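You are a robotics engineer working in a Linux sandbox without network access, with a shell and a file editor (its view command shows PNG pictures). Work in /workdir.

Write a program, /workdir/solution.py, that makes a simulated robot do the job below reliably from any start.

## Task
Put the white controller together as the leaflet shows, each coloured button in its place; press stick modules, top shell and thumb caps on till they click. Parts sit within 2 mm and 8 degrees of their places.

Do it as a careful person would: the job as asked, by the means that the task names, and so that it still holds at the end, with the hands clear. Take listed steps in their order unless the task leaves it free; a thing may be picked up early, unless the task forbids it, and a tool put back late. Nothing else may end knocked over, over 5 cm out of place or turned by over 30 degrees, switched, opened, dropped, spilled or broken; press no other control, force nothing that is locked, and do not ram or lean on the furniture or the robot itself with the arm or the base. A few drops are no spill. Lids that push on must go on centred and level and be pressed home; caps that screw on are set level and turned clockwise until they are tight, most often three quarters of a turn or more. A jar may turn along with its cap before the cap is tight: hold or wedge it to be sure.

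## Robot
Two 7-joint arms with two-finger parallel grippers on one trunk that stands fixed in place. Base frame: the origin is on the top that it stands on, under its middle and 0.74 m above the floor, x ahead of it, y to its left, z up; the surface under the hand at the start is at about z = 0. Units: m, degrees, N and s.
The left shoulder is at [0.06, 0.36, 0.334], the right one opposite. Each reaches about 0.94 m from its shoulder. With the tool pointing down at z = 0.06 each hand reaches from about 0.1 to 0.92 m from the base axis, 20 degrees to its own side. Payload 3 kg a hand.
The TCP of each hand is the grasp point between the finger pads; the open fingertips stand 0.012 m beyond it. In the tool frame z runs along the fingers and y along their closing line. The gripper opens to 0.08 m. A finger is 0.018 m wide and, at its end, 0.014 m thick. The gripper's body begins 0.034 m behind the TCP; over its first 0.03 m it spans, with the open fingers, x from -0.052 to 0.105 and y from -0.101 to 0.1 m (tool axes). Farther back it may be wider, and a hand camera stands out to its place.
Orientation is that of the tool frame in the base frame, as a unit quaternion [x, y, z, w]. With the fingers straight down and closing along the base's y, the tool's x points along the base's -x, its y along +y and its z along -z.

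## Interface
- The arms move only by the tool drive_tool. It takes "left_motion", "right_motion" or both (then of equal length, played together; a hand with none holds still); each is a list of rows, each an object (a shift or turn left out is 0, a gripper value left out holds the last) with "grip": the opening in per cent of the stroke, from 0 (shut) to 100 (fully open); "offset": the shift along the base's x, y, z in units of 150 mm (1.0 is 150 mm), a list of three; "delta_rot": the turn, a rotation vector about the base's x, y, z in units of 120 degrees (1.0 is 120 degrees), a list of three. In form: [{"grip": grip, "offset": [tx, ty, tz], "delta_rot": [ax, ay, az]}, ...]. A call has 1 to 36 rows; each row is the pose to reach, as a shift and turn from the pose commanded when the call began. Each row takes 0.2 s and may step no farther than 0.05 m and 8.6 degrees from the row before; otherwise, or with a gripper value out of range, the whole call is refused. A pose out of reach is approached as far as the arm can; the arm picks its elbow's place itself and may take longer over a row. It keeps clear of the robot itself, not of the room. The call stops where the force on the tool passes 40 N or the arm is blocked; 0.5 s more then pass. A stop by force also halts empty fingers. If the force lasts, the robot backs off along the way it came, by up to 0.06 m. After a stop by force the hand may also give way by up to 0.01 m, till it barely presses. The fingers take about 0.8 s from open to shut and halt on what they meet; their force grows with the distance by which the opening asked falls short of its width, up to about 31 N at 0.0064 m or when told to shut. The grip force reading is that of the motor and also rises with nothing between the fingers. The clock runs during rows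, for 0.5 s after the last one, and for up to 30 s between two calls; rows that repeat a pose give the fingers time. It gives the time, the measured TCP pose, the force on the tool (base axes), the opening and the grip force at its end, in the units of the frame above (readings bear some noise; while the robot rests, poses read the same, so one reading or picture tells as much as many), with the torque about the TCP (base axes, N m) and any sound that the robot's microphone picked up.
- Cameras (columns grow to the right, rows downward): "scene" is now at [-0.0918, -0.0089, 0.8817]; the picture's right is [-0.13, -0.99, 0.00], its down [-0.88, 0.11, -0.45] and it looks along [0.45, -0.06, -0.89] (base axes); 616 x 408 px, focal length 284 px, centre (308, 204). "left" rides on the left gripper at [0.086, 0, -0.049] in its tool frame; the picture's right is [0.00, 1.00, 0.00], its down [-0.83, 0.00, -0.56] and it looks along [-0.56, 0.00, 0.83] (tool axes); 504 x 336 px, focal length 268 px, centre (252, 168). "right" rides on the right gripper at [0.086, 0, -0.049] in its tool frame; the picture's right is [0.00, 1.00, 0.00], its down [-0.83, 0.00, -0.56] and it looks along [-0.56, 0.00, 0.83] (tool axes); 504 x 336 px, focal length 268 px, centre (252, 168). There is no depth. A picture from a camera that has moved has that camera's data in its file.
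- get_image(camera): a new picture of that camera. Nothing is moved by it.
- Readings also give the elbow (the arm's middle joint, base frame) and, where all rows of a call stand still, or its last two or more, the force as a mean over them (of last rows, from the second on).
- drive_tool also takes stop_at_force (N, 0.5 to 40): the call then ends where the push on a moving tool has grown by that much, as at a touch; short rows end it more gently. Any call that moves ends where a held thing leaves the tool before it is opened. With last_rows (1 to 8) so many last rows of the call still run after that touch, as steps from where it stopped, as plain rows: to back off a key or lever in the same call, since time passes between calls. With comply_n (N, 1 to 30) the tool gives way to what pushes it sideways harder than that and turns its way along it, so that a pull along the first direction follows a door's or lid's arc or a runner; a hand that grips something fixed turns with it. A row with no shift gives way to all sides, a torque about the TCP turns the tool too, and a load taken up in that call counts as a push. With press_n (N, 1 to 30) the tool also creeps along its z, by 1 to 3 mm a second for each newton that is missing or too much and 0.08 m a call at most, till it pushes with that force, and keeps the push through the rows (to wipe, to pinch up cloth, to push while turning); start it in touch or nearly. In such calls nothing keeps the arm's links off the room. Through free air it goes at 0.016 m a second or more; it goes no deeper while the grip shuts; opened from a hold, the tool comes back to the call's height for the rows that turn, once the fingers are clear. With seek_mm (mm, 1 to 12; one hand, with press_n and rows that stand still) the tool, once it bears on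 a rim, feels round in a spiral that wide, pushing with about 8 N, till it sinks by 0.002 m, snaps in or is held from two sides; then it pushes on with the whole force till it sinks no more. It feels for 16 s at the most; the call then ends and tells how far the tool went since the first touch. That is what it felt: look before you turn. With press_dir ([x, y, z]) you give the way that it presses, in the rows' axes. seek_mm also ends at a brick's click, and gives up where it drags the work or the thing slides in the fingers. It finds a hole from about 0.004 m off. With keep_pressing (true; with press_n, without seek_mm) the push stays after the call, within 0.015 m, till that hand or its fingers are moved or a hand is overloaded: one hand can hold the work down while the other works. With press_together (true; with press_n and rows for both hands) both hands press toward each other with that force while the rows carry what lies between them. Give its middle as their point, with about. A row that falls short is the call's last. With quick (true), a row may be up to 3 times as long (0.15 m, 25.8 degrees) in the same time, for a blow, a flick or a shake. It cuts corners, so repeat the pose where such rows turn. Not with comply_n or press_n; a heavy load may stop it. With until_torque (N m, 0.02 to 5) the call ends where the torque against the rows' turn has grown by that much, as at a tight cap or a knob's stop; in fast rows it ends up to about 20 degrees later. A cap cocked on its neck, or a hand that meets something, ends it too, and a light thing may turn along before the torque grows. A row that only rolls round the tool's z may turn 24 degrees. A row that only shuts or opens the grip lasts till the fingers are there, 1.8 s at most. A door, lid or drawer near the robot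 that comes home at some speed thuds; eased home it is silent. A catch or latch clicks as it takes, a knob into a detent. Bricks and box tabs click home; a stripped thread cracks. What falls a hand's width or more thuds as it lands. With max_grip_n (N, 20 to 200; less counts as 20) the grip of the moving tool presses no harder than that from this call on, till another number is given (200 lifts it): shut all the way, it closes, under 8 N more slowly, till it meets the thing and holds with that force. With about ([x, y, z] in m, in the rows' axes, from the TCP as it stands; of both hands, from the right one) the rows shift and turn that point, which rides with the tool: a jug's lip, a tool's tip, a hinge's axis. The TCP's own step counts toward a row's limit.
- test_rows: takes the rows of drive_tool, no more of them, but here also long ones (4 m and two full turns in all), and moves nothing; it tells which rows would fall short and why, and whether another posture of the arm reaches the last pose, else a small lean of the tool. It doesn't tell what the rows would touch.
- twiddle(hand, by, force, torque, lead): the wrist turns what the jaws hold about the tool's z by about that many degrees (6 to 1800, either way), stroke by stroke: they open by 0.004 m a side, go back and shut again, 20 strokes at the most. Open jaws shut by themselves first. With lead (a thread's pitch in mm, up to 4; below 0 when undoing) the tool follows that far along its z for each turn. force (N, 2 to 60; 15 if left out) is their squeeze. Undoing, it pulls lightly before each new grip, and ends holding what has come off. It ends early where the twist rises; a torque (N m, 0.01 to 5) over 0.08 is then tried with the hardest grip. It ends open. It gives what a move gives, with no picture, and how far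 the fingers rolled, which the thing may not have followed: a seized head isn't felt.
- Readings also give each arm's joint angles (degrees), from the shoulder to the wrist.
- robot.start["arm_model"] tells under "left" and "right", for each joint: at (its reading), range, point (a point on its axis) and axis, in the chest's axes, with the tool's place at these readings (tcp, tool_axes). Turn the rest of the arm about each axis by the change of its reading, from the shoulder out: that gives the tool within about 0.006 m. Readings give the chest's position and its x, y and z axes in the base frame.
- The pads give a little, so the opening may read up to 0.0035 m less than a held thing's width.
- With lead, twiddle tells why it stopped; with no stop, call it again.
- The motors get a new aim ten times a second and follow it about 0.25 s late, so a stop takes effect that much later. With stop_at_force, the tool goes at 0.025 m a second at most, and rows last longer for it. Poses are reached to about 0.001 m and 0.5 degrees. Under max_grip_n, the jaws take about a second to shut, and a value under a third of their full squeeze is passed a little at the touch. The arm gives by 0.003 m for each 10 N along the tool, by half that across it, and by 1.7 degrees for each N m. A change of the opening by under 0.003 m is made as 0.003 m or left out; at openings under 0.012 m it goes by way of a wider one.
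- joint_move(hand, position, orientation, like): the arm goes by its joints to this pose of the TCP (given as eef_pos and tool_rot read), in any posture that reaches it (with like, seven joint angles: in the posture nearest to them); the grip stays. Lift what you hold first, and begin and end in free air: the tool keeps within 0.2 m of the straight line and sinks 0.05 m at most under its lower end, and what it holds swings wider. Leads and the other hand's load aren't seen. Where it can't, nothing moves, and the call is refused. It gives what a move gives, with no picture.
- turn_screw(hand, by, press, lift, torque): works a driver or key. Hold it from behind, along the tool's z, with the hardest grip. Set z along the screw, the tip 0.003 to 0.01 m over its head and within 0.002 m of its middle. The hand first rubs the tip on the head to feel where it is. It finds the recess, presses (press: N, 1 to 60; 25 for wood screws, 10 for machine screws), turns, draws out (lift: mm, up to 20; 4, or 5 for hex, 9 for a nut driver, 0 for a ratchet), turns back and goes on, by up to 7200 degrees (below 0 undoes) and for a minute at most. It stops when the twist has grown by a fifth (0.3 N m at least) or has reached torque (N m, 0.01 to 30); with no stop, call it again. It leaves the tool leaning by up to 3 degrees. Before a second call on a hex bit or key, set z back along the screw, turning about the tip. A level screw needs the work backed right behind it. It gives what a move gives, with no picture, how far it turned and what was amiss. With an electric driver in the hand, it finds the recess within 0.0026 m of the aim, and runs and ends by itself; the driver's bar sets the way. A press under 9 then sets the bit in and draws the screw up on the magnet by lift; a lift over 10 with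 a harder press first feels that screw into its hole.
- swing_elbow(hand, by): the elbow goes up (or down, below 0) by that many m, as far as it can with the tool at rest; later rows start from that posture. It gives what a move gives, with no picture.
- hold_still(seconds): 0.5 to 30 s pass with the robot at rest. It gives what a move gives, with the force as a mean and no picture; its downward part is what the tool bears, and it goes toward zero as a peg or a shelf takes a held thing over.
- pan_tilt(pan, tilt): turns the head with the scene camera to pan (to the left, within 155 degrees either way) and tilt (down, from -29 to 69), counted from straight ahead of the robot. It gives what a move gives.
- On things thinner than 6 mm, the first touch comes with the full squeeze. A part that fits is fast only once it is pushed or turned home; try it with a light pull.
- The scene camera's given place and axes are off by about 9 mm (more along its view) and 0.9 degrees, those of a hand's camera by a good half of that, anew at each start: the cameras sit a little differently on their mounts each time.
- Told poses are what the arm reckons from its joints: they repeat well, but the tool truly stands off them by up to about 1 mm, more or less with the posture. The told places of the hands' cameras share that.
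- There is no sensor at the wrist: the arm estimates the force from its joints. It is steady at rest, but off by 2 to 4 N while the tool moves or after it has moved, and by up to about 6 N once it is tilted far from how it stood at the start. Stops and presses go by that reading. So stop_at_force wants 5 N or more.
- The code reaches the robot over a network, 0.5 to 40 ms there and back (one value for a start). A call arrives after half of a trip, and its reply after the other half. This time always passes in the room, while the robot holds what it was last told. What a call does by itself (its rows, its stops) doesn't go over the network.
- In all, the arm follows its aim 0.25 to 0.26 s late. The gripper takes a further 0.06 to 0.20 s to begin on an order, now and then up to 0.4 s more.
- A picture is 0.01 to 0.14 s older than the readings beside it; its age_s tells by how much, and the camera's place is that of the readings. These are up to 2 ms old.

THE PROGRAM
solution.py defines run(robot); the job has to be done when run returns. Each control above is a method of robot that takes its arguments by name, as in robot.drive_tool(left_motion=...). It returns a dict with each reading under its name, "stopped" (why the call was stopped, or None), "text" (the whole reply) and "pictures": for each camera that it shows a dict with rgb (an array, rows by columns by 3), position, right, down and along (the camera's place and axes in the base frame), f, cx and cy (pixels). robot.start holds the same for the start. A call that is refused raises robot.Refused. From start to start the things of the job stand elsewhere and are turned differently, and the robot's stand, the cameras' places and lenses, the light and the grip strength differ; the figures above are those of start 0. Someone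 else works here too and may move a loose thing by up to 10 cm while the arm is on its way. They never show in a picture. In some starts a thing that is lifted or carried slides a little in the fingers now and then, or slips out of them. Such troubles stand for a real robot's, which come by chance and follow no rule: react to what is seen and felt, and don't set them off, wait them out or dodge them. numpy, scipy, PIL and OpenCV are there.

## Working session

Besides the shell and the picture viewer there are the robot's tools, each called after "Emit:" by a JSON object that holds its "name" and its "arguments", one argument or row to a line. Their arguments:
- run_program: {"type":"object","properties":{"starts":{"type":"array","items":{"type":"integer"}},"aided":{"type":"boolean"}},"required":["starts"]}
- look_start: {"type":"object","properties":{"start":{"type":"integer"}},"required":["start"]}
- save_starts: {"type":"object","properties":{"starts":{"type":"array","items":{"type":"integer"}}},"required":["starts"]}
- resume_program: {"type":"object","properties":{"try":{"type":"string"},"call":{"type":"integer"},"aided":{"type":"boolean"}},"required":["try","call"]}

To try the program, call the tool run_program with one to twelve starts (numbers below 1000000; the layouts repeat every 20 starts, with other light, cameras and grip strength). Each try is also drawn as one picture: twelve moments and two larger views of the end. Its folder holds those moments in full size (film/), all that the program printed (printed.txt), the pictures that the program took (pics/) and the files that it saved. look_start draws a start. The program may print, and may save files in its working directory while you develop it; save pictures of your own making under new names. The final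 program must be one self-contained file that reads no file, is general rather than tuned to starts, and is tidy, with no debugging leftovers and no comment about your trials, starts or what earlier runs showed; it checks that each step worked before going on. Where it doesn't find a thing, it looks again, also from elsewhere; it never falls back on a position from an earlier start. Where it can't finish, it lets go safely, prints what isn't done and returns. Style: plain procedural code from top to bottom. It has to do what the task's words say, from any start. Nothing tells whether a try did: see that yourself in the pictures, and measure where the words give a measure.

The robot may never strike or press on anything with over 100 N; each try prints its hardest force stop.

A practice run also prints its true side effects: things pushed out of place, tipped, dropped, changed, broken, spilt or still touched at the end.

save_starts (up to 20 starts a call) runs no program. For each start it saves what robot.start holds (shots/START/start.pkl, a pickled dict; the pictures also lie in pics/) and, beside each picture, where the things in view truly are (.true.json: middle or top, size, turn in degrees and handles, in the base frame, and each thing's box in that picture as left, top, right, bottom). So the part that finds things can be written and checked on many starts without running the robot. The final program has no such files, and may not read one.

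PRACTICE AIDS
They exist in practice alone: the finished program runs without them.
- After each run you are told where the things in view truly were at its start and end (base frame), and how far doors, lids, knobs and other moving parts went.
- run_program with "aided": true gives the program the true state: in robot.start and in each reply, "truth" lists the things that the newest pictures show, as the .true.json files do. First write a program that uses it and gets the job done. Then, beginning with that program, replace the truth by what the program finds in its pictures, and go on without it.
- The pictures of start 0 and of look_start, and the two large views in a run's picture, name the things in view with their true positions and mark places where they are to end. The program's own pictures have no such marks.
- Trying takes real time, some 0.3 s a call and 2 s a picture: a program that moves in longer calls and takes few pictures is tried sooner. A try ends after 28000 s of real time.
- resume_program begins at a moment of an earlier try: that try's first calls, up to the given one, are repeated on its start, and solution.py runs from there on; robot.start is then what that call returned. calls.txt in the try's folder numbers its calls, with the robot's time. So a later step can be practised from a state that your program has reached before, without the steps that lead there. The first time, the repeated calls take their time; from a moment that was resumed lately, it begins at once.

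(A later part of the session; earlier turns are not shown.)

```bash
cd /workdir && cat src/d_arm.py src/e_see.py
```

```text
# ---------------------------------------------------------------- moving the arms

def tool_at(position, yaw, lean=0.0):
    """A tool pose with the fingers down. At yaw 0 the camera is on the robot's side; lean raises the camera."""
    return frame(position, (0, 0, yaw)) @ frame(rotvec=(0, lean, 0)) @ DOWN


def tool_pose(hand):
    pose = frame(1000 * np.array(state.reading[hand + '_eef_pos']))
    pose[:3, :3] = Rotation.from_quat(state.reading[hand + '_tool_rot']).as_matrix()
    return pose


def shoulder(hand):
    return np.array([60.0, 360.0 * SIDE[hand], 334.0])


def easy_yaw(hand, position):
    """The yaw at which the wrist is in the middle of its range."""
    return heading(position - shoulder(hand)) - 45 * SIDE[hand]


def joints_for(hand, tool):
    """The places of the wrist and the elbow and the seven joint angles at this pose, with the elbow straight up."""
    rolls = np.radians(np.arange(-209, 120, 3.0))[:, None]
    axis, side = tool[:3, 2], SIDE[hand]
    outward = -np.cos(rolls) * tool[:3, 0] - side * np.sin(rolls) * tool[:3, 1]
    wrist = tool[:3, 3] - 207 * axis - 88 * outward
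    span = wrist - shoulder(hand)
    length, radial = norm(span, axis=1), unit(span * [1, 1, 0])
    at_wrist = np.arccos(np.clip((FOREARM ** 2 + length ** 2 - UPPER_ARM ** 2) / (2 * FOREARM * length), -1, 1))
    slope = (np.arccos(span[:, 2] / length) + at_wrist + np.radians(12.1))[:, None]
    forearm = np.sin(slope) * radial + np.cos(slope) * [0, 0, 1]
    hinge, across = np.cross(outward, axis), np.cross([0, 0, 1], radial)
    twist = np.degrees(np.arctan2((np.cross(across, hinge) * forearm).sum(1), (hinge * across).sum(1)))
    k = np.argmin(600 * abs((hinge * forearm).sum(1)) + abs(twist))
    at_elbow = np.arccos(np.clip((FOREARM ** 2 + UPPER_ARM ** 2 - length[k] ** 2) / (2 * FOREARM * UPPER_ARM), -1, 1))
    bend = 206.8 - np.degrees(at_elbow)
    lift = np.degrees(slope[k, 0]) - bend
    fold = np.degrees(np.arctan2(forearm[k] @ outward[k], forearm[k] @ axis))
    elbow = shoulder(hand) + radial[k] * UPPER_ARM * np.sin(np.radians(lift + 14.6))
    angles = [-side * heading(span[k]), lift, 0, bend, -side * twist[k], fold, np.degrees(rolls[k, 0])]
    return wrist[k], elbow, np.array(angles)


def tool_numbers(hand, pose):
    """Position, lean (as a rotation vector, after the yaw) and yaw, the yaw counted the way the wrist can turn."""
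    axis = np.cross([0, 0, -1.0], pose[:3, 2])
    lean = unit(axis) * np.degrees(np.arctan2(norm(axis), -pose[2, 2]))
    middle = easy_yaw(hand, pose[:3, 3])
    yaw = middle + wrap(yaw_of(frame(rotvec=-lean) @ pose @ DOWN) - middle)
    return np.r_[pose[:3, 3], apply(flat(0, 0, 0, -yaw), lean), yaw]


def way_between(hand, start, goal, step=45.0):
    first = tool_numbers(hand, start)
    change = tool_numbers(hand, goal) - first
    rows = int(np.ceil(max(norm(change[:3]) / step, norm(change[3:]) / 7.5, 0.1)))
    stations = first + np.outer(np.arange(1, rows + 1) / rows, change)
    return [flat(*numbers[:3], numbers[6]) @ frame(rotvec=numbers[3:6]) @ DOWN for numbers in stations]


def rows_for(hand, poses, grip=None):
    aim = state.aim[hand]
    rows = [{'offset': list((pose[:3, 3] - aim[:3, 3]) / 150), 'delta_rot': list(rotvec_of(pose @ inv(aim)) / 120)}
            for pose in poses]
    return [dict(row, grip=float(np.clip(grip / 0.8, 0, 100))) for row in rows] if grip is not None else rows


def drive(hand, poses, grip=None, **options):
    """Play the poses, with the jaws going to grip (mm). True if the tool got to the last one."""
    for start in range(0, len(poses), 22):
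        part = poses[start:start + 22]
        state.reading = state.robot.drive_tool(**{hand + '_motion': rows_for(hand, part, grip)}, **options)
        state.aim[hand] = part[-1]
        state.clicks += 'snap' in (state.reading.get('heard') or '')
        say(hand, 'drive %s' % (options or ''), part[-1])  #dev
        miss = inv(part[-1]) @ tool_pose(hand)
        if state.reading['stopped'] or norm(miss[:3, 3]) > 5 or norm(rotvec_of(miss)) > 3:
            state.aim[hand] = tool_pose(hand)
            return False
    return True


def move(hand, *goals, grip=None, step=45.0, rest=0, **options):
    poses = [state.aim[hand]]
    for goal in goals:
        poses += way_between(hand, poses[-1], goal, step)
    return drive(hand, poses[1:] + poses[-1:] * rest, grip, **options)


def shift(hand, x=0.0, y=0.0, z=0.0, **options):
    return move(hand, frame((x, y, z)) @ state.aim[hand], **options)


def opening(hand):
    return 1000 * state.reading[hand + '_finger_gap']


def hand_blocks(gap):
    """The hand as blocks (least corner, most corner) in the tool's frame; the first six are the fingers."""
    half = gap / 2
    finger = [((-9, half, -7), (9, half + 14, 12)), ((-10, half + 4, -18), (10, half + 21, -7)),
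              ((-10.5, half + 4, -45), (10.5, half + 27, -18))]
    body = [((-22, -101, -110), (22, 101, -34)), ((-52, -18, -80), (-22, 18, -44)), ((-55, -55, -260), (55, 55, -110)),
            ((22, -16, -85), (78, 16, -36)), ((78, -22, -95), (105, 22, -55))]
    return np.array(finger + [((x0, -y1, z0), (x1, -y0, z1)) for (x0, y0, z0), (x1, y1, z1) in finger] + body)


def corners_of(blocks):
    return blocks[..., list(product((0, 1), repeat=3)), [0, 1, 2]].reshape(-1, 3)


def make_view(picture, camera):
    """A picture made ready for fitting. A hand camera's place is reckoned from the tool's reading."""
    told = frame(1000 * np.array(picture['position']))
    told[:3, :3] = Rotation.from_matrix(np.array([picture['right'], picture['down'], picture['along']]).T).as_matrix()
    tones = cv2.GaussianBlur(np.sqrt(picture['rgb'].astype(np.float32) + 4), (0, 0), 0.7)
    grain = np.median(norm(tones[1:-1, 2:] - tones[1:-1, :-2], axis=2)) / 2
    view = Record(camera=camera, told=told, focal=picture['f'], rgb=picture['rgb'], tones=tones, fields={},
                           centre=np.array([picture['cx'], picture['cy']]) - 0.5, noise=2.5 * grain + 0.03)
    covered = np.pad(np.zeros(np.subtract(tones.shape[:2], 2), np.uint8), 1, constant_values=1)
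    if camera in SIDE:
        view.told = told @ inv(CAMERA)
        view.told[:3, 3] = tool_pose(camera)[:3, 3]
        for block in hand_blocks(opening(camera))[:6]:
            pixels = project(view, apply(inv(state.mount[camera]), corners_of(block)))
            cv2.fillConvexPoly(covered, cv2.convexHull(pixels.round().astype(np.int32)), 1)
    view.free = 1.0 - cv2.dilate(covered, np.ones((5, 5), np.uint8)).astype(np.float32)
    return view


def photo(camera):
    return make_view(state.robot.get_image(camera=camera)['pictures'][camera], camera)


def viewing_pose(target, yaw, lean, distance, lowest=50.0):
    """The tool pose whose camera has the target in the middle of its picture."""
    pose = tool_at((0, 0, 0), yaw, lean)
    sight, lens = (pose @ CAMERA)[:3, 2:].T
    position = np.asarray(target, float) - lens - sight * distance
    return frame(position + sight * max(lowest - position[2], 0) / sight[2]) @ pose
# ---------------------------------------------------------------- finding things

def floor_at(points):
    """The height of the tray or the table under each point."""
    local = apply(inv(state.base), points) - TRAY_MIDDLE
    return state.base[2, 3] - TRAY_SIZE[2] * (np.abs(local[..., :2]) > TRAY_SIZE[:2] / 2).any(-1)


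def pixels_of(view, points):
    return project(view, apply(inv(camera_of(view)), points))


def colours_of(view, points, blur=0.7):
    """Log lightness, log red to green and log blue to green at the points, against the tray's; and which are in sight."""
    if ('colour', blur) not in view.fields:
        logs = np.log(cv2.GaussianBlur(view.rgb.astype(np.float32), (0, 0), blur) + 6)
        view.fields['colour', blur] = logs @ np.float32([[1 / 3, 1, 0], [1 / 3, -1, -1], [1 / 3, 0, 1]])
    pixels = pixels_of(view, points)
    seen = lookup(view.free, pixels, cv2.BORDER_CONSTANT) > 0.99
    return lookup(view.fields['colour', blur], pixels) - state.white[view.camera], seen


def balance_white(views):
    points = apply(state.base, [(u, v, 0) for u in range(-250, 251, 10) for v in range(-110, 121, 10)])
    samples = [colours[seen] for colours, seen in (colours_of(view, points) for view in views)]
    state.white[views[0].camera] = state.white[views[0].camera] + np.median(np.vstack(samples), 0)


def likeness(kind, colours, shaded=False):
    """How like the kind's the colours are, from 0 to 1; in the shade of the hand they are less sure."""
    shade, doubt = ((-0.3, 0, 0), (1.1, 0.09, 0.09)) if shaded else ((0, 0, 0), (0.4, 0.06, 0.06))
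    misses = [norm((colours - colour - shade) / (doubt + norm(colour[1:]) * np.array([0, 0.17, 0.17])), axis=-1)
              for colour in kind.colours]
    return 1 / (1 + 0.25 * np.min(misses, 0) ** 2) ** 2


def colour_match(kind, views, pose):
    sights = [colours_of(view, apply(pose, kind.shape.inside)) for view in views]
    samples = np.vstack([colours[seen] for colours, seen in sights])
    shaded = min(view.told[2, 3] for view in views) < 110
    return likeness(kind, samples.mean(0), shaded) if len(samples) > 20 else 0.0


def behind_leaflet(view, points):
    """Which of the points show against the leaflet or are hidden by it."""
    if state.leaflet is None:
        return np.zeros(points.shape[:-1], bool)
    eye, local = apply(inv(state.leaflet), camera_of(view)[:3, 3]), apply(inv(state.leaflet), points)
    share = eye[2] / np.maximum(eye[2] - local[..., 2], 1e-6)
    crossing = eye + (local - eye) * share[..., None]
    return (abs(crossing[..., 0]) < LEAFLET_SIZE[0] / 2) & (crossing[..., 1] > 8) & (crossing[..., 1] < LEAFLET_SIZE[1])


def table_cells():
    """Points a little above the floor, 2 mm apart, in rows along the tray."""
    u, v = np.meshgrid(np.arange(-480, 560, 2.0), np.arange(-260, 320, 2.0))
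    points = apply(state.base, np.dstack([u, v, 0 * u]))
    points[..., 2] = floor_at(points) + 9
    return points


def contrast_map(views, window, kind=None):
    """How much each cell stands out from the floor around it (in the kind's colour, if one is given)."""
    points = table_cells()
    total, weight = 0, 1e-3
    for view in views:
        colours, seen = colours_of(view, points, 1.0)
        seen &= ~behind_leaflet(view, points)
        coded = np.full(colours.shape, 128, np.uint8)
        for cells in (seen & (points[..., 2] == level) for level in np.unique(points[seen, 2])):
            coded[cells] = np.clip((colours[cells] - np.median(colours[cells], 0)) * 80 + 128.5, 0, 255)
        contrast = norm((coded - cv2.medianBlur(coded, window // 4 * 2 + 1).astype(float)) / 80 * [1, 3, 3], axis=2)
        share = seen * unit(camera_of(view)[:3, 3] - points)[..., 2] ** 4
        total = total + share * contrast ** 2 / (contrast ** 2 + 0.25 ** 2) * (likeness(kind, colours) if kind else 1)
        weight = weight + share
    lines = [cv2.morphologyEx(total / weight, cv2.MORPH_OPEN, np.ones(size)) for size in ((1, window // 2), (window // 2, 1))]
    return total / weight - np.maximum(*lines)


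def likely_spots(kind, views, contrast, known):
    """The places where a blob of this kind's size and colour stands out, best first, away from the known things."""
    points, contrast = table_cells(), contrast.copy()
    for thing in known:
        cells = np.zeros(contrast.shape, np.uint8)
        for cell in (apply(thing.pose, thing.kind.shape.sparse) - points[0, 0]) @ state.base[:3, :2] / 2:
            cv2.circle(cells, cell.round().astype(int).tolist(), 5 if thing.kind.name == 'lower shell' else 2, 1, -1)
        contrast[ndimage.binary_fill_holes(cells)] = 0
    scale = 1 + np.sqrt(kind.shape.size[0] * kind.shape.size[1]) / 6
    blobs = cv2.GaussianBlur(contrast, (0, 0), scale) - cv2.GaussianBlur(contrast, (0, 0), 2 * scale)
    peaks = (blobs == ndimage.maximum_filter(blobs, int(2 * scale))) & (blobs > 0.025)
    ranks = [blob * colour_match(kind, views, frame(spot - kind.shape.middle)) for spot, blob in zip(points[peaks], blobs[peaks])]
    return [points[peaks][k] for k in np.argsort(ranks)[::-1] if ranks[k] > 0.004]


def resting_poses(kind, spot):
    """The ways in which such a part can rest at the spot: on the tray, on the table or across the tray's edge."""
    shape, step = kind.shape, min(20, 340 / kind.shape.size.max())
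    around = spot + np.c_[circle(shape.radius + 6), np.zeros(40)]
    floors = floor_at(around)
    turns = [(flat(0, 0, 0, yaw) @ frame(rotvec=(0, tilt, 0)) @ flat(0, 0, 0, roll), floor)
             for tilt in kind.tilts for yaw in np.arange(0, 360 if tilt % 180 else kind.period, step)
             for roll in range(0, kind.period if tilt % 180 else 1, 90) for floor in np.unique(floors)]
    if np.ptp(floors) and kind.name not in ('lower shell', 'top shell'):
        uphill = unit((around - spot).T @ (floors - floors.mean()))
        turns += [(frame(rotvec=np.cross(uphill, [0, 0, angle])) @ turn, floor) for turn, floor in turns
                  if floor == floors.min() and tilt_of(turn) < 1 for angle in np.array([200, 400, 600]) / shape.size[:2].min()
                  if angle < 40]
    return [flat(*spot[:2], floor) @ frame(-apply(turn, shape.middle) * [1, 1, 0] - [0, 0, apply(turn, shape.sparse)[:, 2].min()]) @ turn
            for turn, floor in turns]


def match_at(kind, views, spot, radius, step=1.5, hints=()):
    """The best fit of such a part near the spot, as a thing with a score from 0 to 1."""
    views = [view for view in views if colours_of(view, spot[None])[1][0]]
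    found, tried = [Record(kind=kind, pose=flat(*spot), score=0.0)], []
    for _, pose in scan(kind.shape, views, [*hints, *resting_poses(kind, spot)], radius, step) if views else ():
        if len(tried) < 5 and all(pose[:3, 2] @ other[:3, 2] < 0.95 or abs(pose[2, 3] - other[2, 3]) > 4 for other in tried):
            tried.append(pose)
            tilt = 0.3 if tilt_of(pose) % 180 < 1 else 4
            pose, match = fit_pose(kind.shape, views, pose, [3, 3, 0.3 + tilt / 4, tilt, tilt, 5], (3, 2, 1.5))
            floor = floor_at(apply(pose, kind.shape.middle))
            if tilt_of(pose) < 5 and abs(pose[2, 3] - floor) < 2:
                pose = flat(*pose[:2, 3], floor, yaw_of(pose))
            score = match * colour_match(kind, views, pose) ** 0.5 * (0.85 if tilt_of(pose) > 135 else 1)
            found.append(Record(kind=kind, pose=pose, score=score))
    state.tries = found  #dev
    return max(found, key=lambda thing: thing.score)


def middle_of(thing):
    return apply(thing.pose, thing.kind.shape.middle)


def find_leaflet(views):
    """The leaflet's pose: x along its foot, y up the sheet, z out of its face."""
    width, height = LEAFLET_SIZE
    panels = [(x, y, 100.8, 88) for x in (-151.2, -50.4, 50.4, 151.2) for y in (141, 228.5)]
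    panels += [(x, 52, 201.6, 90) for x in (-100.8, 100.8)]
    sheet = build([(box(width, height, 0, height / 2), -1, 0)] + [(box(w, h, x, y), 0, 0.1) for x, y, w, h in panels], 6.0)
    guess = state.base @ flat(0, 180, -TRAY_SIZE[2])
    tries = [guess @ flat(0, 0, 0, yaw) @ frame(rotvec=(62, 0, 0)) for yaw in range(-12, 13, 3)]
    return fit_pose(sheet, views, scan(sheet, views, tries, 120, 4, 300)[0][1], [5, 5, 0.3, 0.1, 0.3, 1])


def overlap(first, second):
    reach = sum(np.sort(thing.kind.shape.size)[1] for thing in (first, second)) / 2
    return norm((middle_of(first) - middle_of(second))[:2]) < 0.65 * reach


def find_parts(views, kinds, known):
    """The parts of these kinds (one entry for each part wanted) that the views show beside the known things."""
    candidates, contrast = [], contrast_map(views, 70)
    for kind in sorted({kind.name: kind for kind in kinds}.values(), key=lambda kind: -kind.shape.radius):
        large, sure = kind.shape.radius > 40, [thing for thing in candidates if thing.score > 0.5]
        for spot in likely_spots(kind, views, contrast_map(views, 400, kind) if large else contrast, known + sure)[:2 if large else 24]:
            thing = match_at(kind, views, spot, *((40, 3) if large else (min(5 + 0.9 * kind.shape.radius, 20), 1.5)))
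            candidates.append(thing)
            if thing.score > 0.5 and not any(overlap(thing, other) for other in sure):
                sure.append(thing)
            if sum(other.kind is kind for other in sure) >= kinds.count(kind):
                break
    found = []
    state.candidates = candidates  #dev
    for thing in sorted(candidates, key=lambda thing: -thing.score):
        wanted = sum(other.kind is thing.kind for other in found) < kinds.count(thing.kind)
        if wanted and thing.score > 0.25 and not any(overlap(thing, other) for other in known + found):
            found.append(thing)
    return found


def read_buttons(views):
    """The kinds of button that the leaflet's view from above shows left, top, right and bottom, or None."""
    kinds = [kind for name, kind in state.kinds.items() if name.endswith(' button')]
    hues = unit(np.array([kind.colours[0, 1:] for kind in kinds]))
    dots = np.array([(-8.6, 0, 0), (0, 8.6, 0), (8.6, 0, 0), (0, -8.6, 0)]) + (129.5, 64.5, 0)
    shifts = np.array([(x, y, 0) for x in range(-12, 13) for y in range(-12, 13)])
    readings = []
    for view in views:
        colours, seen = colours_of(view, apply(state.leaflet, shifts[:, None] + dots))
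        for order in permutations(range(4)):
            alike = np.exp(8 * ((unit(colours[..., 1:]) * hues[list(order)]).sum(2) - 1))
            strength = norm(colours[..., 1:], axis=2) * alike * seen
            readings.append(((strength.min(1) + strength.mean(1) / 2).max(), order))
    (best, order), *others = sorted(readings, reverse=True)
    log('dots', best, order, max(score for score, other in others if other != order))  #dev
    clear = best > 0.3 and all(score < 0.85 * best for score, other in others if other != order)
    return [kinds[k] for k in order] if clear else None
```

```bash
cd /workdir && cat src/f_plan.py src/h_job.py
```

```text
# ---------------------------------------------------------------- room for the hand

def obstacles(*ignored):
    """Points on everything that the hand must keep off, apart from the floor."""
    clouds = [apply(thing.pose, thing.kind.shape.sparse) for thing in state.things if thing not in (*ignored, state.load)]
    edge = np.array([(u, v, 0) for u in np.arange(-270, 271, 3) for v in (-130, 130)]
                    + [(u, v, 0) for v in np.arange(-130, 131, 3) for u in (-270, 270)]) + TRAY_MIDDLE
    pegs = [(*point, 7) for peg in ((-34.7, 34.6), (34.7, 34.6), (-76.2, 3), (76.2, 3), (0, -34.5)) for point in circle(4, *peg)[::4]]
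    clouds += [apply(state.base, edge), apply(state.base, pegs)]
    clouds += [[(*point, z) for point in circle(85, *shoulder(hand)[:2]) for z in range(0, 400, 20)] for hand in SIDE]
    if state.leaflet is not None:
        sheet = [(x, y, 3) for x in np.arange(-212, 213, 8) for y in np.arange(0, 310, 8)]
        sides = [(x, y, z) for x in (-212, 212) for y in np.arange(0, 310, 8) for z in range(-140, 0, 10)]
        clouds.append(apply(state.leaflet, sheet + sides))
    return np.vstack(clouds)


def blocks_with_load(gap):
    if state.load is None:
        return hand_blocks(gap)
    points = apply(state.load.held, state.load.kind.shape.sparse)
    return np.vstack([hand_blocks(gap), [(points.min(0), points.max(0))]])


def room(tool, blocks, cloud):
    """The least distance of the blocks from the cloud, up to 20 mm; heights, being better known, count threefold."""
    corners = apply(tool, corners_of(blocks))
    if (corners[:, 2] - floor_at(corners)).min() < 0.4 or abs(apply(inv(state.base), corners)[:, 0]).max() > 560:
        return -1.0
    local = apply(inv(tool), cloud)
    local = local[((local > blocks[:, 0].min(0) - 20) & (local < blocks[:, 1].max(0) + 20)).all(1)]
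    outside = np.maximum(blocks[:, None, 0] - local, local - blocks[:, None, 1])
    distances = norm(np.maximum(outside, 0) * [1, 1, 3], axis=2) + np.minimum(outside.max(2), 0)
    return distances.min(initial=20.0)


def strain(hand, tool):
    """A cost that grows as the arm nears the limits of its joints or leaves the room over the table; infinite beyond."""
    wrist, elbow, (_, _, _, bend, twist, fold, roll) = joints_for(hand, tool)
    spare = np.array([(25 + SIDE[hand] * (shoulder(hand) - elbow)[1]) / 1.5, bend - 22, 2 * (171 - bend), 95 - abs(twist),
                      fold + 26, 158 - abs(roll + 45), (wrist[2] - 100) / 2, 480 - abs(apply(inv(state.base), wrist)[0])])
    return 6 * np.exp(-spare / 12).sum() if spare.min() > 0 else np.inf


def pose_cost(hand, tool, gap, cloud):
    cost = strain(hand, tool)
    if cost < np.inf:
        distance = room(tool, hand_blocks(gap), cloud)
        return cost + 10 / distance if distance > 0.4 else np.inf
    return cost


def change_cost(hand, tool):
    """A small cost for changing hands or turning the tool, and a large one for a pose that has failed before."""
    failed = sum(hand == other and norm((inv(pose) @ tool)[:3, 3]) < 15 and norm(rotvec_of(inv(pose) @ tool)) < 20
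                 for other, pose in state.failed)
    return 8 * failed + (norm(rotvec_of(inv(state.aim[hand]) @ tool)) / 90 if hand == state.hand else 2.5)


def cheapest(options, finish, slack=1.0):
    """Of options (cost, ...), the plan with the least cost; finish(...) gives the further cost and the plan."""
    least, best = np.inf, None
    for cost, *option in sorted(options, key=lambda option: option[0]):
        if cost + slack >= least:
            break
        further, plan = finish(*option)
        if cost + further < least:
            least, best = cost + further, plan
    return least, best


# ---------------------------------------------------------------- choosing grips

def seat_pose(seat):
    """Where the seat is; what carries it is taken to stand upright at its own seat's height."""
    if seat.parent is None:
        return state.base @ seat.pose
    carrier = seat.parent.filled.pose
    ideal = seat_pose(seat.parent)
    turn = wrap(yaw_of(carrier) - yaw_of(ideal), seat.parent.kind.period)
    return flat(*carrier[:2, 3], ideal[2, 3], yaw_of(ideal) + turn) @ seat.pose


def carrier_of(seat):
    """The part by which the seat's place is measured."""
    return seat.seen_by.filled if seat.seen_by else state.things[0]


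def plan_insertion(thing, seat):
    """A grip from above with which the part can be both taken and put in its seat, or None."""
    kind, cloud = thing.kind, obstacles(thing)
    if tilt_of(thing.pose) > 7:
        return None
    level = flat(*thing.pose[:3, 3], yaw_of(thing.pose))
    options = []
    for hand, tip, offset in product(SIDE, kind.tips, kind.offsets):
        holds = [(turn, width, flat(0, 0, 0, turn - 90) @ tool_at((offset, 0, tip + 12), 0)) for turn, width in kind.grips]
        placings = {turn: pose_cost(hand, seat_pose(seat) @ hold, width + 5, cloud) for turn, width, hold in holds}
        for turn, width, hold in holds:
            placing, other = min((cost + abs(wrap(other + yaw_of(seat_pose(seat)) - turn - yaw_of(level))) / 300, other)
                                 for other, cost in placings.items() if (other - turn) % kind.period == 0)
            cost = placing + change_cost(hand, level @ hold) + kind.tips.index(tip) + 0.4 * (offset != kind.offsets[0])
            plan = dict(hand=hand, thing=thing, width=width, tool=level @ hold, held=inv(hold), turn=flat(0, 0, 0, other - turn))
            options += [(cost + extra, Record(gap=width + play, **plan)) for play, extra in ((10, 0), (5, 1.5))]
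    return cheapest(options, lambda plan: (pose_cost(plan.hand, plan.tool, plan.gap, cloud), plan))[1]


def righting(kind, held, lean):
    """The lean at which to put down a part so that it ends as upright as can be, how far it must then fall, and a cost."""
    pitch = np.degrees(np.arctan2(*(DOWN @ held)[[0, 2], 2]))
    choices = []
    for tilt in {*kind.tilts, *(-tilt for tilt in kind.tilts)}:
        final = np.clip(wrap(tilt - pitch), *LEANS)
        rest = abs(wrap(pitch + final - tilt))
        if rest < (10 if kind.shape.size[0] < 10 else 22):
            tool = tool_at((0, 0, 0), 0, final)
            fall = max(0, apply(tool @ held, kind.shape.sparse)[:, 2].min() - apply(tool, corners_of(hand_blocks(0)))[:, 2].min() + 0.8)
            choices.append((abs(tilt) / 3 + (rest / 11) ** 2 + fall ** 2 / 4 + (final / 45) ** 2, final, fall))
    return min(choices, default=(np.inf, lean, 0.0))


def rough_holds(thing):
    """Grips for a part in any pose, the tool leaning or not: cost, tool pose, the part's pose in the tool, width."""
    kind = thing.kind
    half, low, high = kind.patch
    patch = np.array([(x, 0, z) for x in np.linspace(-half, half, 1 + min(int(half), 6)) for z in np.linspace(low, high, 12)])
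    upright = tilt_of(thing.pose) < 7
    for turn, width in kind.grips[::2 if upright and len(kind.grips) > 4 else 1]:
        square = thing.pose @ flat(0, 0, 0, turn - 90)
        slope, yaw = np.degrees(np.arctan2(square[2, 1], norm(square[:2, 1]))), heading(square[:3, 1]) - 90
        if abs(slope) > (8 if len(kind.grips) > 4 else 25):
            continue
        levelled = nudged(square, np.r_[0, 0, 0, apply(flat(0, 0, 0, yaw), (-slope, 0, 0))], patch.mean(0))
        centre, bottom = apply(levelled, patch.mean(0)), apply(thing.pose, kind.shape.sparse)[:, 2].min()
        for lean, along, lift in product((-32, -22, -11, 0, 13, 26, 39, 51), range(-14, 15, 2), (1.2, 3, 5.5, 8.8)):
            height = bottom + lift + 12 * np.cos(np.radians(lean)) + 9 * abs(np.sin(np.radians(lean)))
            tool = flat(*centre[:2], height, yaw) @ tool_at((along, 0, 0), 0, lean)
            x, _, z = apply(inv(tool) @ levelled, patch).T
            bite = np.mean((abs(x) < 8.3) & (z < 11.3) & (z > -7))
            if bite > 0.2:
                held = inv(tool) @ levelled @ flat(0, 0, 0, 90 - turn)
                yield 1.2 / bite + abs(slope) / 8 + (lean / 45) ** 2 + righting(kind, held, lean)[0], tool, held, width, lean


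def free_spots(thing):
    """Places on the tray for putting a part down, each with a cost for being crowded or far; and what is in the way."""
    spots = apply(state.base, [(u, v, 0) for u in range(-240, 241, 20) for v in range(-100, 111, 20)])
    cloud = obstacles(thing)
    clutter = cKDTree(cloud[(cloud[:, 2] > state.base[2, 3] + 1) & (cloud[:, 2] < 80), :2])
    half = thing.kind.shape.size[:2].min() / 2
    free = clutter.query(spots[:, :2])[0] - half
    inside = (TRAY_SIZE[:2] / 2 - abs(apply(inv(state.base), spots) - TRAY_MIDDLE)[:, :2]).min(1) - half
    costs = 90 / np.clip(free, 1, 70) + norm(spots - middle_of(thing), axis=1) / 200
    return [(cost, spot) for cost, spot, ok in zip(costs, spots, (free > 10) & (inside > 14)) if ok], clutter


def plan_put_down(hand, thing, held, gap, places, cloud):
    """The cost and the tool pose for putting a held part down at a free place; if it is to lie, where it can be raised.
    A large part is turned toward the way it is to go in."""
    def finish(tool, spot):
        points = apply(tool @ held, np.vstack([shape.inside, shape.sparse[::4]]))
        free = clutter.query(points[:, :2])[0].min()
        if free < 8 or floor_at(points).min() < state.base[2, 3]:
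            return np.inf, tool
        cost = pose_cost(hand, frame((0, 0, 0.5)) @ tool, gap, cloud) + avoided(hand, tool) + max(0, 2 - free / 10)
        if cost < np.inf and tilt_of(tool @ held) > 45:
            cost += min(pose_cost(other, tool_at(spot + (0, 0, 18), heading((tool @ held)[:3, 2]) + flip, lean), gap + 15, cloud)
                        for other in SIDE for flip, lean in zip((180, 0), LEANS))
        return cost, tool

    shape, (spots, clutter), options = thing.kind.shape, places, []
    _, lean, fall = righting(thing.kind, held, 0)
    for yaw in range(0, 360, 30):
        tool = tool_at((0, 0, 0), yaw, lean)
        points = apply(tool @ held, shape.sparse)
        foot = np.r_[points.mean(0)[:2], points[:, 2].min() - fall]
        askew = abs(yaw_of(inv(state.base) @ tool @ held)) / 40 if shape.radius > 40 else 0
        options += [(cost + askew, frame(spot - foot) @ tool, spot) for cost, spot in spots]
    return cheapest(options, finish)


def avoided(hand, tool):
    return 8 * sum(hand == other and norm((inv(pose) @ tool)[:3, 3]) < 30 for other, pose in state.failed)


def plan_move(thing):
    """A grip with which the part can be taken and put down at a free place, upright if that can be done, or None."""
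    cloud, places, put_downs = obstacles(thing), free_spots(thing), {}

    def finish(plan, key):
        cost = pose_cost(plan.hand, plan.tool, plan.gap, cloud)
        if cost < np.inf and key not in put_downs:
            put_downs[key] = plan_put_down(plan.hand, thing, plan.held, plan.gap, places, cloud)[0]
        return cost + put_downs.get(key, np.inf) - 4, plan

    options, arms = [], {}
    for cost, tool, held, width, lean in rough_holds(thing):
        for hand in SIDE if cost < np.inf else ():
            key = hand, lean, round(yaw_of(tool @ DOWN))
            if key not in arms:
                arms[key] = strain(hand, tool) < np.inf and change_cost(hand, tool) + 4
            options += [(cost + arms[key] + extra, Record(hand=hand, thing=thing, width=width, gap=width + play, tool=tool,
                                                         held=held, turn=None), key)
                        for play, extra in ((10, 0), (5, 1.5)) if arms[key]]
    return cheapest(options, finish)[1]
# ---------------------------------------------------------------- the job

def make_seats(buttons):
    """The seats in the order of the leaflet, each given in the frame of the part that carries it."""
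    seats = []

    def add(name, x, y, z, on=None, seen_by=None, proud=1.6, press_at=((0, 0),)):
        seats.append(Record(kind=state.kinds[name], pose=flat(x, y, z), parent=on, seen_by=seen_by or on, proud=proud,
                          press_at=press_at, filled=None, clicked=False))
        return seats[-1]

    add('battery', 0, -3, 2.9)
    add('motor', -58.5, -48, 2.9)
    add('motor', 58.5, -48, 2.9)
    board = add('board', 0, 0, 12.1, proud=2.5)
    modules = [add('module', x, -13, 3.4, board, proud=1.9) for x in (-15, 15)]
    add('direction pad', -42, 4, 3.4, board)
    pad = add('button pad', 42, 4, 3.4, board)
    for kind, (x, y) in zip(buttons, ((-12.5, 0), (0, 12.5), (12.5, 0), (0, -12.5))):
        add(kind.name, x, y, 2, pad, proud=2.2)
    top = add('top shell', 0, 0, 12.6, proud=4.0, press_at=((0, 14), (-58, -14), (60, -18)))
    for module in modules:
        add('cap', 0, 0, 15.4, module, top, proud=4.2)
    return seats


def calibrate(hand):
    """Find how the hand's camera sits, and where exactly the lower shell is."""
    shell = state.things[0]
    for distance in (170, 200):
        state.robot.tag = 'cal'  #dev
        views = [look(hand, apply(shell.pose, (0, -13, 8)), -yaw * SIDE[hand], lean, distance)
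                 for yaw, lean in ((-30, 0), (10, 30), (90, 0), (135, 30), (180, 0))]
        pose, match = fit_mount(hand, shell.kind.shape, views, shell.pose)
        log('cal', hand, pose[:3, 3], yaw_of(pose), match)  #dev
        if match > 0.3:
            state.base = shell.pose = flat(*pose[:3, 3], yaw_of(pose))
            return
    raise Stuck('the lower shell could not be measured')


def read_leaflet():
    """Find the leaflet, and read from it where each button goes."""
    for distance in (400, 340, 460):
        state.robot.tag = 'leaflet'  #dev
        views = [look('left', apply(state.base, (0, 255, 170)), yaw, -25, distance) for yaw in (-25, 5)]
        leaflet, match = find_leaflet(views)
        log('leaflet', leaflet[:3, 3], match)  #dev
        if match > 0.3:
            state.leaflet = leaflet
            buttons = read_buttons(views + [look('left', apply(leaflet, (129.5, 64.5, 0)), -15, -5, 220)])
            if buttons:
                return buttons
    raise Stuck('the leaflet could not be read')


def look_over():
    """Find the lower shell, the leaflet and the parts."""
    for hand in SIDE:
        shift(hand, z=max(0, 330 - state.aim[hand][2, 3]))
    state.hand = 'right'
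    park('left')
    for variant in range(4):
        state.robot.tag = 'survey'  #dev
        views = survey(variant)
        by_hand = [[view for view in views if view.camera == hand] for hand in SIDE]
        for own in by_hand:
            balance_white(own)
        shells = [thing for own in by_hand for thing in find_parts(own, [state.kinds['lower shell']], [])]
        log('shells', [(thing.pose[:3, 3], yaw_of(thing.pose), thing.score) for thing in shells])  #dev
        if shells:
            break
    else:
        raise Stuck('the lower shell was not found')
    shell = max(shells, key=lambda thing: thing.score)
    state.base, state.things = shell.pose, [Record(kind=shell.kind, pose=shell.pose, seated=True)]
    calibrate('left')
    state.seats = make_seats(read_leaflet())
    calibrate('right')
    for own in by_hand:
        balance_white(own)
    find_loose_parts(views)


def run(robot):
    robot = Recorder(robot)  #dev
    state.robot, state.reading, state.kinds = robot, robot.start, make_kinds()
    state.aim = {hand: tool_pose(hand) for hand in SIDE}
    state.base = flat(340, 0, 7, -90)
    try:
        look_over()
        for seat in state.seats:
            if not seat.filled:
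                install(seat)
    except (Stuck, robot.Refused) as reason:
        left = [seat.kind.name for seat in state.seats if not seat.filled]
        print('Not finished:', reason, '- still to be put in:', ', '.join(left) or 'everything')
        log('STUCK', reason)  #dev
        if state.load:
            put_down(state.hand)
    finally:  #dev
        robot.dump()  #dev
    park(state.hand)
```

```bash
cd /workdir && cat src/g_act.py
```

```text
# ---------------------------------------------------------------- travelling and looking

def raised(hand, pose, height):
    lowest = apply(pose, corners_of(blocks_with_load(opening(hand))))[:, 2].min()
    return frame((0, 0, max(0, height - lowest))) @ pose


def at_ease(hand, pose):
    """An upright tool pose near this one, well within reach and well away from the leaflet."""
    numbers = tool_numbers(hand, pose)
    local = apply(inv(state.base), numbers[:3])
    span = (apply(state.base, (local[0], min(local[1], 50), 0)) - shoulder(hand))[:2]
    position = np.r_[shoulder(hand)[:2] + unit(span) * np.clip(norm(span), 380, 680), max(numbers[2], 130)]
    middle = easy_yaw(hand, position)
    return tool_at(position, np.clip(numbers[6], middle - 135, middle + 135))


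def travel(hand, goal, grip=None):
    """Go up, across and down to the goal by the clearest way. True if the tool got there."""
    cloud, blocks, start = obstacles(), blocks_with_load(max(opening(hand), grip or 0)), state.aim[hand]
    height = 8 + max([apply(thing.pose, thing.kind.shape.sparse)[:, 2].max() for thing in state.things if thing is not state.load] + [35])

    def trouble(way):
        stations = [pose for first, last in zip(way, way[1:]) for pose in way_between(hand, first, last, 25)]
        return sum((strain(hand, pose) == np.inf) + 3 * max(0, 1 - room(pose, blocks, cloud) / 6) for pose in stations[:-1])

    ways = [[raised(hand, pose, height + rise) for pose in way]
            for way in ([start, goal], [start, at_ease(hand, start), at_ease(hand, goal), goal]) for rise in (0, 50)]
    way = min(ways, key=trouble)
    log('  way', [w is way for w in ways].index(True), trouble(way))  #dev
    poses = []
    for first, last in zip([start] + way, way + [goal]):
        if not np.allclose(first, last, atol=0.01):
            poses += way_between(hand, first, last, 25 if state.load else 40) + [last]
    arrived = drive(hand, poses + [goal], grip)
    if abs(state.reading[hand + '_joint angles'][2]) > 25:
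        try:
            state.reading = state.robot.swing_elbow(hand=hand, by=0.1)
            say(hand, 'elbow', goal)  #dev
        except state.robot.Refused:
            pass
    if not arrived and not (state.load and not holding(hand)):
        state.failed.append((hand, goal))
    return arrived


def park(hand):
    travel(hand, tool_at((500, 420 if hand == 'left' else -300, 420), -45 * SIDE[hand]), 80)


def use(hand):
    if state.hand not in (None, hand):
        park(state.hand)
    state.hand = hand


def look(hand, target, yaw, lean, distance):
    use(hand)
    travel(hand, viewing_pose(target, yaw, lean, distance), 80)
    return photo(hand)


def two_views(hand, pose, lift, grip=None):
    """Pictures from beside and above the tool pose and from straight above it; None if the hand did not get there."""
    near, cloud = frame((0, 0, lift)) @ pose, obstacles()
    aside = flat(0, 0, 0, tool_numbers(hand, pose)[6])
    far = min((frame(apply(aside, step)) @ near for step in ((40, 0, 28), (15, 35, 28), (15, -35, 28), (-15, 30, 28), (-15, -30, 28))),
              key=lambda far: pose_cost(hand, far, max(opening(hand), grip or 0), cloud) > max(8, pose_cost(hand, near, 0, cloud) + 2))
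    if travel(hand, far, grip):
        first = photo(hand)
        if move(hand, frame((0, 0, 28)) @ near, near, step=15, rest=2):
            return [first, photo(hand)]
    if not state.load or holding(hand):
        state.failed.append((hand, pose))
    return None


def survey(variant=0):
    """Pictures of the whole table from above; each variant takes them from other places."""
    x, y = ((350, 0), (300, 60), (410, -60), (260, -30))[variant % 4]
    rows = {'right': (-320, -190, -60), 'left': (210, 70)}
    return [look(hand, (max(x, 350 if abs(row) > 300 else 0), row + y, 7), -90 * SIDE[hand], 30, 270)
            for hand in sorted(SIDE, key=lambda hand: hand != state.hand) for row in rows[hand]]


def find_loose_parts(views):
    """Find all the parts that are still to be put in."""
    state.things = [thing for thing in state.things if thing.seated]
    for thing in find_parts(views, [seat.kind for seat in state.seats if not seat.filled], state.things):
        state.things.append(Record(kind=thing.kind, pose=thing.pose, seated=False))
        log('  found', thing.kind.name, middle_of(thing), 'tilt %.0f score %.2f' % (tilt_of(thing.pose), thing.score))  #dev


def inspect(plan):
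    """Look closely at the part that the plan is to take, and at its neighbours. False if it is not there."""
    hand, thing = plan.hand, plan.thing
    use(hand)
    tips = apply(plan.tool, corners_of(hand_blocks(plan.gap)))[:, 2].min()
    state.robot.tag = 'pick'  #dev
    heights = apply(thing.pose, thing.kind.shape.sparse)[:, 2]
    views = two_views(hand, plan.tool, heights.max() + max(0, state.base[2, 3] - heights.min()) + 8 - tips, plan.gap)
    if not views:
        return True
    seen = match_at(thing.kind, views, middle_of(thing), 12, 1.0 if thing.kind.shape.radius < 40 else 2.0, [thing.pose])
    log('  seen', thing.kind.name, middle_of(seen), 'moved', middle_of(seen) - middle_of(thing), 'tilt %.1f yaw %.0f score %.2f' % (tilt_of(seen.pose), yaw_of(seen.pose), seen.score))  #dev
    if seen.score < 0.3:
        return False
    thing.pose, state.inspected = seen.pose, thing
    return True


# ---------------------------------------------------------------- handling

def settle(hand, goal, tolerance=0.3):
    """Take up what the arm is short of the goal."""
    for share in (1, 0.7, 0.7, 0.7):
        miss = goal[:3, 3] - tool_pose(hand)[:3, 3]
        if norm(miss[:2]) < tolerance and abs(miss[2]) < 0.7 or not shift(hand, *np.clip(miss * share, -2, 2), stop_at_force=8):
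            break


def squeeze_for(width):
    return width - 8 if width > 18 else 0.0


def holding(hand):
    return opening(hand) > squeeze_for(state.load.width) + 1.5


def grasp(plan):
    """Take the part, see where it sits between the fingers and lift it a little. True if it is in the hand."""
    hand, thing, shape = plan.hand, plan.thing, plan.thing.kind.shape
    state.inspected = None
    above = frame((0, 0, 5)) @ plan.tool
    if norm(rotvec_of(inv(state.aim[hand]) @ plan.tool)) > 8 or norm((state.aim[hand] - plan.tool)[:2, 3]) > 4:
        travel(hand, frame((0, 0, 30)) @ plan.tool, plan.gap)
    move(hand, frame((0, 0, state.aim[hand][2, 3] - plan.tool[2, 3])) @ plan.tool, grip=plan.gap, rest=1)
    if move(hand, above, step=5, stop_at_force=8):
        settle(hand, above, 0.6)
        shift(hand, z=-5, step=2, stop_at_force=8)
    miss = inv(plan.tool) @ tool_pose(hand)
    if norm(miss[:3, 3]) < 2.5:
        drive(hand, [state.aim[hand]] * 2, squeeze_for(plan.width))
        state.load, thing.width = thing, plan.width
        if holding(hand) and opening(hand) < plan.width + 2:
            state.robot.tag = 'grasp'  #dev
            thing.held = frame(-miss[:3, 3] * [1, 0, 1]) @ plan.held  #dev
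            view = photo(hand)
            likely = view.told @ frame(-miss[:3, 3] * [1, 0, 1]) @ plan.held
            along = unit(view.told[:3, 0] * [1, 1, 0])
            pose, thing.match = max((fit_pose(shape, [view], frame(along * step) @ likely, [1, 1, 0.1, 0.3, 0.3, 1], (4, 3, 2, 1.5))
                                     for step in (0, -1.5, 1.5)), key=lambda fit: fit[1])
            thing.held = inv(view.told) @ (pose if thing.match > 0.25 else likely)
            log('  taken %.2f' % thing.match, (inv(view.told) @ (pose - likely))[:3, 3], 'gap %.1f' % opening(hand))  #dev
            shift(hand, z=10, step=4)
            return True
    log('  GRASP FAILED', miss[:3, 3], opening(hand))  #dev
    state.failed.append((hand, plan.tool))
    let_go(hand, plan.gap)
    return False


def let_go(hand, gap):
    drive(hand, [state.aim[hand]] * 2, gap)
    state.load = None
    shift(hand, z=12, step=4)


def sits_firm(views):
    """True if the part sits in the fingers as it was last seen to; otherwise its new place there is estimated."""
    thing = state.load

    def fitted(start, spread, reaches):
        def placed(values, view):
            return inv(state.mount[view.camera]) @ nudged(start, values, thing.kind.shape.middle)

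        values, match = fit_edges(thing.kind.shape, views, placed, spread, reaches)
        return match, nudged(start, values, thing.kind.shape.middle)

    match, held = fitted(thing.held, [0.7, 0.5, 0.1, 0.3, 0.3, 1], (3, 2, 1.5))
    log('  held %.2f' % match, (held - thing.held)[:3, 3], rotvec_of(held @ inv(thing.held)))  #dev
    firm = match > 0.65 * thing.match and norm((held - thing.held)[:3, 3]) < 1.0
    if not firm:
        match, held = max((fitted(nudged(thing.held, np.array([x, 0, z, 0, pitch, 0])), [2, 0.5, 1, 1, 6, 1], (6, 4, 3, 2, 1.5))
                           for x, z, pitch in product((-3, 0, 3), (0, 3, 6), (-12, 0, 12))), key=lambda fit: fit[0])
        log('  SLID %.2f' % match, (held - thing.held)[:3, 3], rotvec_of(held @ inv(thing.held)))  #dev
        thing.match = match
    if match > 0.25:
        thing.held = held
    return firm


def put_down(hand):
    """Stand the held part at a free place, or else where it came from."""
    thing = state.load
    for _ in range(3):
        tool = plan_put_down(hand, thing, thing.held, thing.width + 8, free_spots(thing), obstacles())[1]
        tool = thing.pose @ inv(thing.held) if tool is None else tool
        log('  put down', tool_numbers(hand, tool), 'tilt', tilt_of(tool @ thing.held))  #dev
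        state.robot.tag = 'put'  #dev
        if travel(hand, frame((0, 0, 12)) @ tool) and sits_firm([photo(hand)]) or not holding(hand):
            break
    if holding(hand):
        points = apply(state.aim[hand], np.vstack([apply(thing.held, thing.kind.shape.sparse), corners_of(hand_blocks(0))]))
        shift(hand, z=(floor_at(points) - points[:, 2]).max() + 0.2, step=2, stop_at_force=7)
    thing.pose = tool_pose(hand) @ thing.held
    if tilt_of(thing.pose) < 25:
        foot = apply(thing.pose, (0, 0, 0))
        thing.pose = flat(*foot[:2], floor_at(foot), yaw_of(thing.pose))
    let_go(hand, thing.width + 8)
    shift(hand, z=15)


def realign(carrier, views, *others):
    """Measure where a part of the assembly is; a large one tells where all of it is."""
    seated = [thing for thing in state.things if thing.seated]
    others = [thing for thing in seated if thing is not carrier] + list(others)
    pose, match = fit_pose(carrier.kind.shape, views, carrier.pose, [1.5, 1.5, 0.3, 0, 0, 1], (5, 3, 2, 1.5), others)
    log('  carrier', carrier.kind.name, '%.2f' % match, (pose - carrier.pose)[:3, 3], '%.2f' % (yaw_of(pose) - yaw_of(carrier.pose)))  #dev
    if match > 0.25:
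        change = flat(*pose[:2, 3], 0, yaw_of(pose)) @ inv(flat(*carrier.pose[:2, 3], 0, yaw_of(carrier.pose)))
        for thing in seated if carrier.kind.shape.radius > 40 else [carrier]:
            thing.pose = change @ thing.pose
        state.base = state.things[0].pose
    return match > 0.25


def press(hand, forces):
    """Push down, harder each time, until there is a click."""
    clicks = state.clicks
    for force in forces:
        shift(hand, z=-3 - force / 3, step=1, stop_at_force=force)
        if state.clicks > clicks:
            return True
    return False


def insert(plan, seat):
    """Put the held part in its seat and let go. False if it is still in the hand or was lost."""
    hand, thing, kind = plan.hand, plan.thing, plan.thing.kind
    state.robot.tag = 'hover'  #dev
    views = two_views(hand, seat_pose(seat) @ plan.turn @ inv(thing.held), kind.entry + 12)
    for nudge in [(0, 0), (0, 0), (0.7, 0), (-0.7, 0), (0, 0.7), (0, -0.7), (0, 0)]:
        if not views or not holding(hand) or not sits_firm(views) or not realign(carrier_of(seat), views, thing):
            return False
        goal = seat_pose(seat) @ plan.turn @ inv(thing.held)
        if room(frame((0, 0, 1)) @ goal, hand_blocks(plan.width), obstacles()) < -1:
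            return False
        above = frame((*nudge, kind.entry + 1.5)) @ goal
        move(hand, above, step=6, stop_at_force=8)
        settle(hand, above)
        say(hand, 'above', above)  #dev
        clicks = state.clicks
        shift(hand, z=-kind.entry - 4.5, step=0.8, stop_at_force=8)
        say(hand, 'touch', goal)  #dev
        if kind.clicks and tool_pose(hand)[2, 3] - goal[2, 3] < seat.proud + 0.5:
            seat.clicked = state.clicks > clicks or press(hand, (18, 26))
        if seat.clicked or tool_pose(hand)[2, 3] - goal[2, 3] < seat.proud - kind.clicks / 2:
            thing.pose = seat_pose(seat) @ plan.turn
            let_go(hand, plan.width + 5)
            return True
        move(hand, frame((0, 0, kind.entry + 3)) @ goal, step=3, rest=2)
        state.robot.tag = 'retry'  #dev
        views = [photo(hand)]
    return False


def check_seated(hand, thing, seat, tool):
    """Look at the part in its seat; gives how far off it is, in the seat's axes: shifts and turns."""
    state.robot.tag = 'check'  #dev
    views = two_views(hand, tool, max(0, apply(thing.pose, thing.kind.shape.sparse)[:, 2].max() + 20 - tool[2, 3]), 60)
    if not views:
        return None
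    if thing.kind.name != 'top shell':
        realign(carrier_of(seat), views, thing)
    others = [other for other in state.things if other.seated]
    home = seat_pose(seat) @ flat(0, 0, 0, round(yaw_of(inv(seat_pose(seat)) @ thing.pose) / thing.kind.period) * thing.kind.period)
    fits = [fit_pose(thing.kind.shape, views, frame((0, 0, z)) @ home, [1.5, 1.5, 1.5, 4, 4, 3], (5, 3, 2, 1.5), others) for z in (0, 2.5)]
    pose, match = max(fits, key=lambda fit: fit[1])
    off = inv(home) @ pose
    log('  CHECK', thing.kind.name, '%.2f' % match, off[:3, 3], rotvec_of(off), seat.clicked)  #dev
    thing.pose = pose
    return off if match > 0.25 else None


def press_home(hand, thing, seat, tool):
    """Push a part that is in place but has not clicked with the closed fingertips."""
    top = thing.kind.shape.points[:, 2].max()
    for x, y in seat.press_at:
        spot = apply(thing.pose, (x, y, top + 12))
        above = tool_at(spot + (0, 0, 12), tool_numbers(hand, tool)[6])
        if not seat.clicked and travel(hand, above, 0):
            shift(hand, z=-16, step=2, stop_at_force=8)
            seat.clicked = press(hand, (24, 33))
            shift(hand, z=12, step=4)


def confirm(hand, thing, seat):
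    """True if the part that was put in is seen to sit right; one that has yet to click is pressed home first."""
    tool = thing.pose @ inv(thing.held)
    off = check_seated(hand, thing, seat, tool)
    if off is not None and seat.kind.clicks and not seat.clicked and norm(off[:2, 3]) < 1.8:
        press_home(hand, thing, seat, tool)
        off = check_seated(hand, thing, seat, tool)
    if seat.clicked:
        return True
    return off is not None and norm(off[:2, 3]) < 1.8 and off[2, 3] < (0.8 if seat.kind.clicks else 1.5) and tilt_of(off) < 5


def install(seat):
    """Fetch a part of the seat's kind and put it in."""
    log('STEP', seat.kind.name, 't=%.0f' % state.reading['t'])  #dev
    searches = 0
    for _ in range(40):
        loose = [thing for thing in state.things if thing.kind is seat.kind and not thing.seated]
        thing = min(loose, key=lambda thing: norm(middle_of(thing) - seat_pose(seat)[:3, 3]) * (thing is not state.inspected), default=None)
        plan = thing and (plan_insertion(thing, seat) or plan_move(thing))
        if plan: log('  plan', plan.hand, 'direct' if plan.turn is not None else 'move', tool_numbers(plan.hand, plan.tool), plan.gap)  #dev
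        if thing and not plan: log('  NO PLAN')  #dev
        if plan and (state.inspected is not thing or plan.hand != state.hand):
            if inspect(plan):
                continue
        elif plan and grasp(plan):
            if plan.turn is not None and insert(plan, seat):
                if confirm(plan.hand, thing, seat):
                    thing.pose = flat(*thing.pose[:2, 3], seat_pose(seat)[2, 3], yaw_of(thing.pose))
                    thing.seated, seat.filled = True, thing
                    return
                continue
            if holding(plan.hand):
                put_down(plan.hand)
                continue
            log('  LOST')  #dev
            let_go(plan.hand, plan.gap)
        searches += 1
        if searches > 6:
            break
        state.robot.tag = 'survey'  #dev
        find_loose_parts(survey(searches))
    raise Stuck('the ' + seat.kind.name + ' could not be put in')
```

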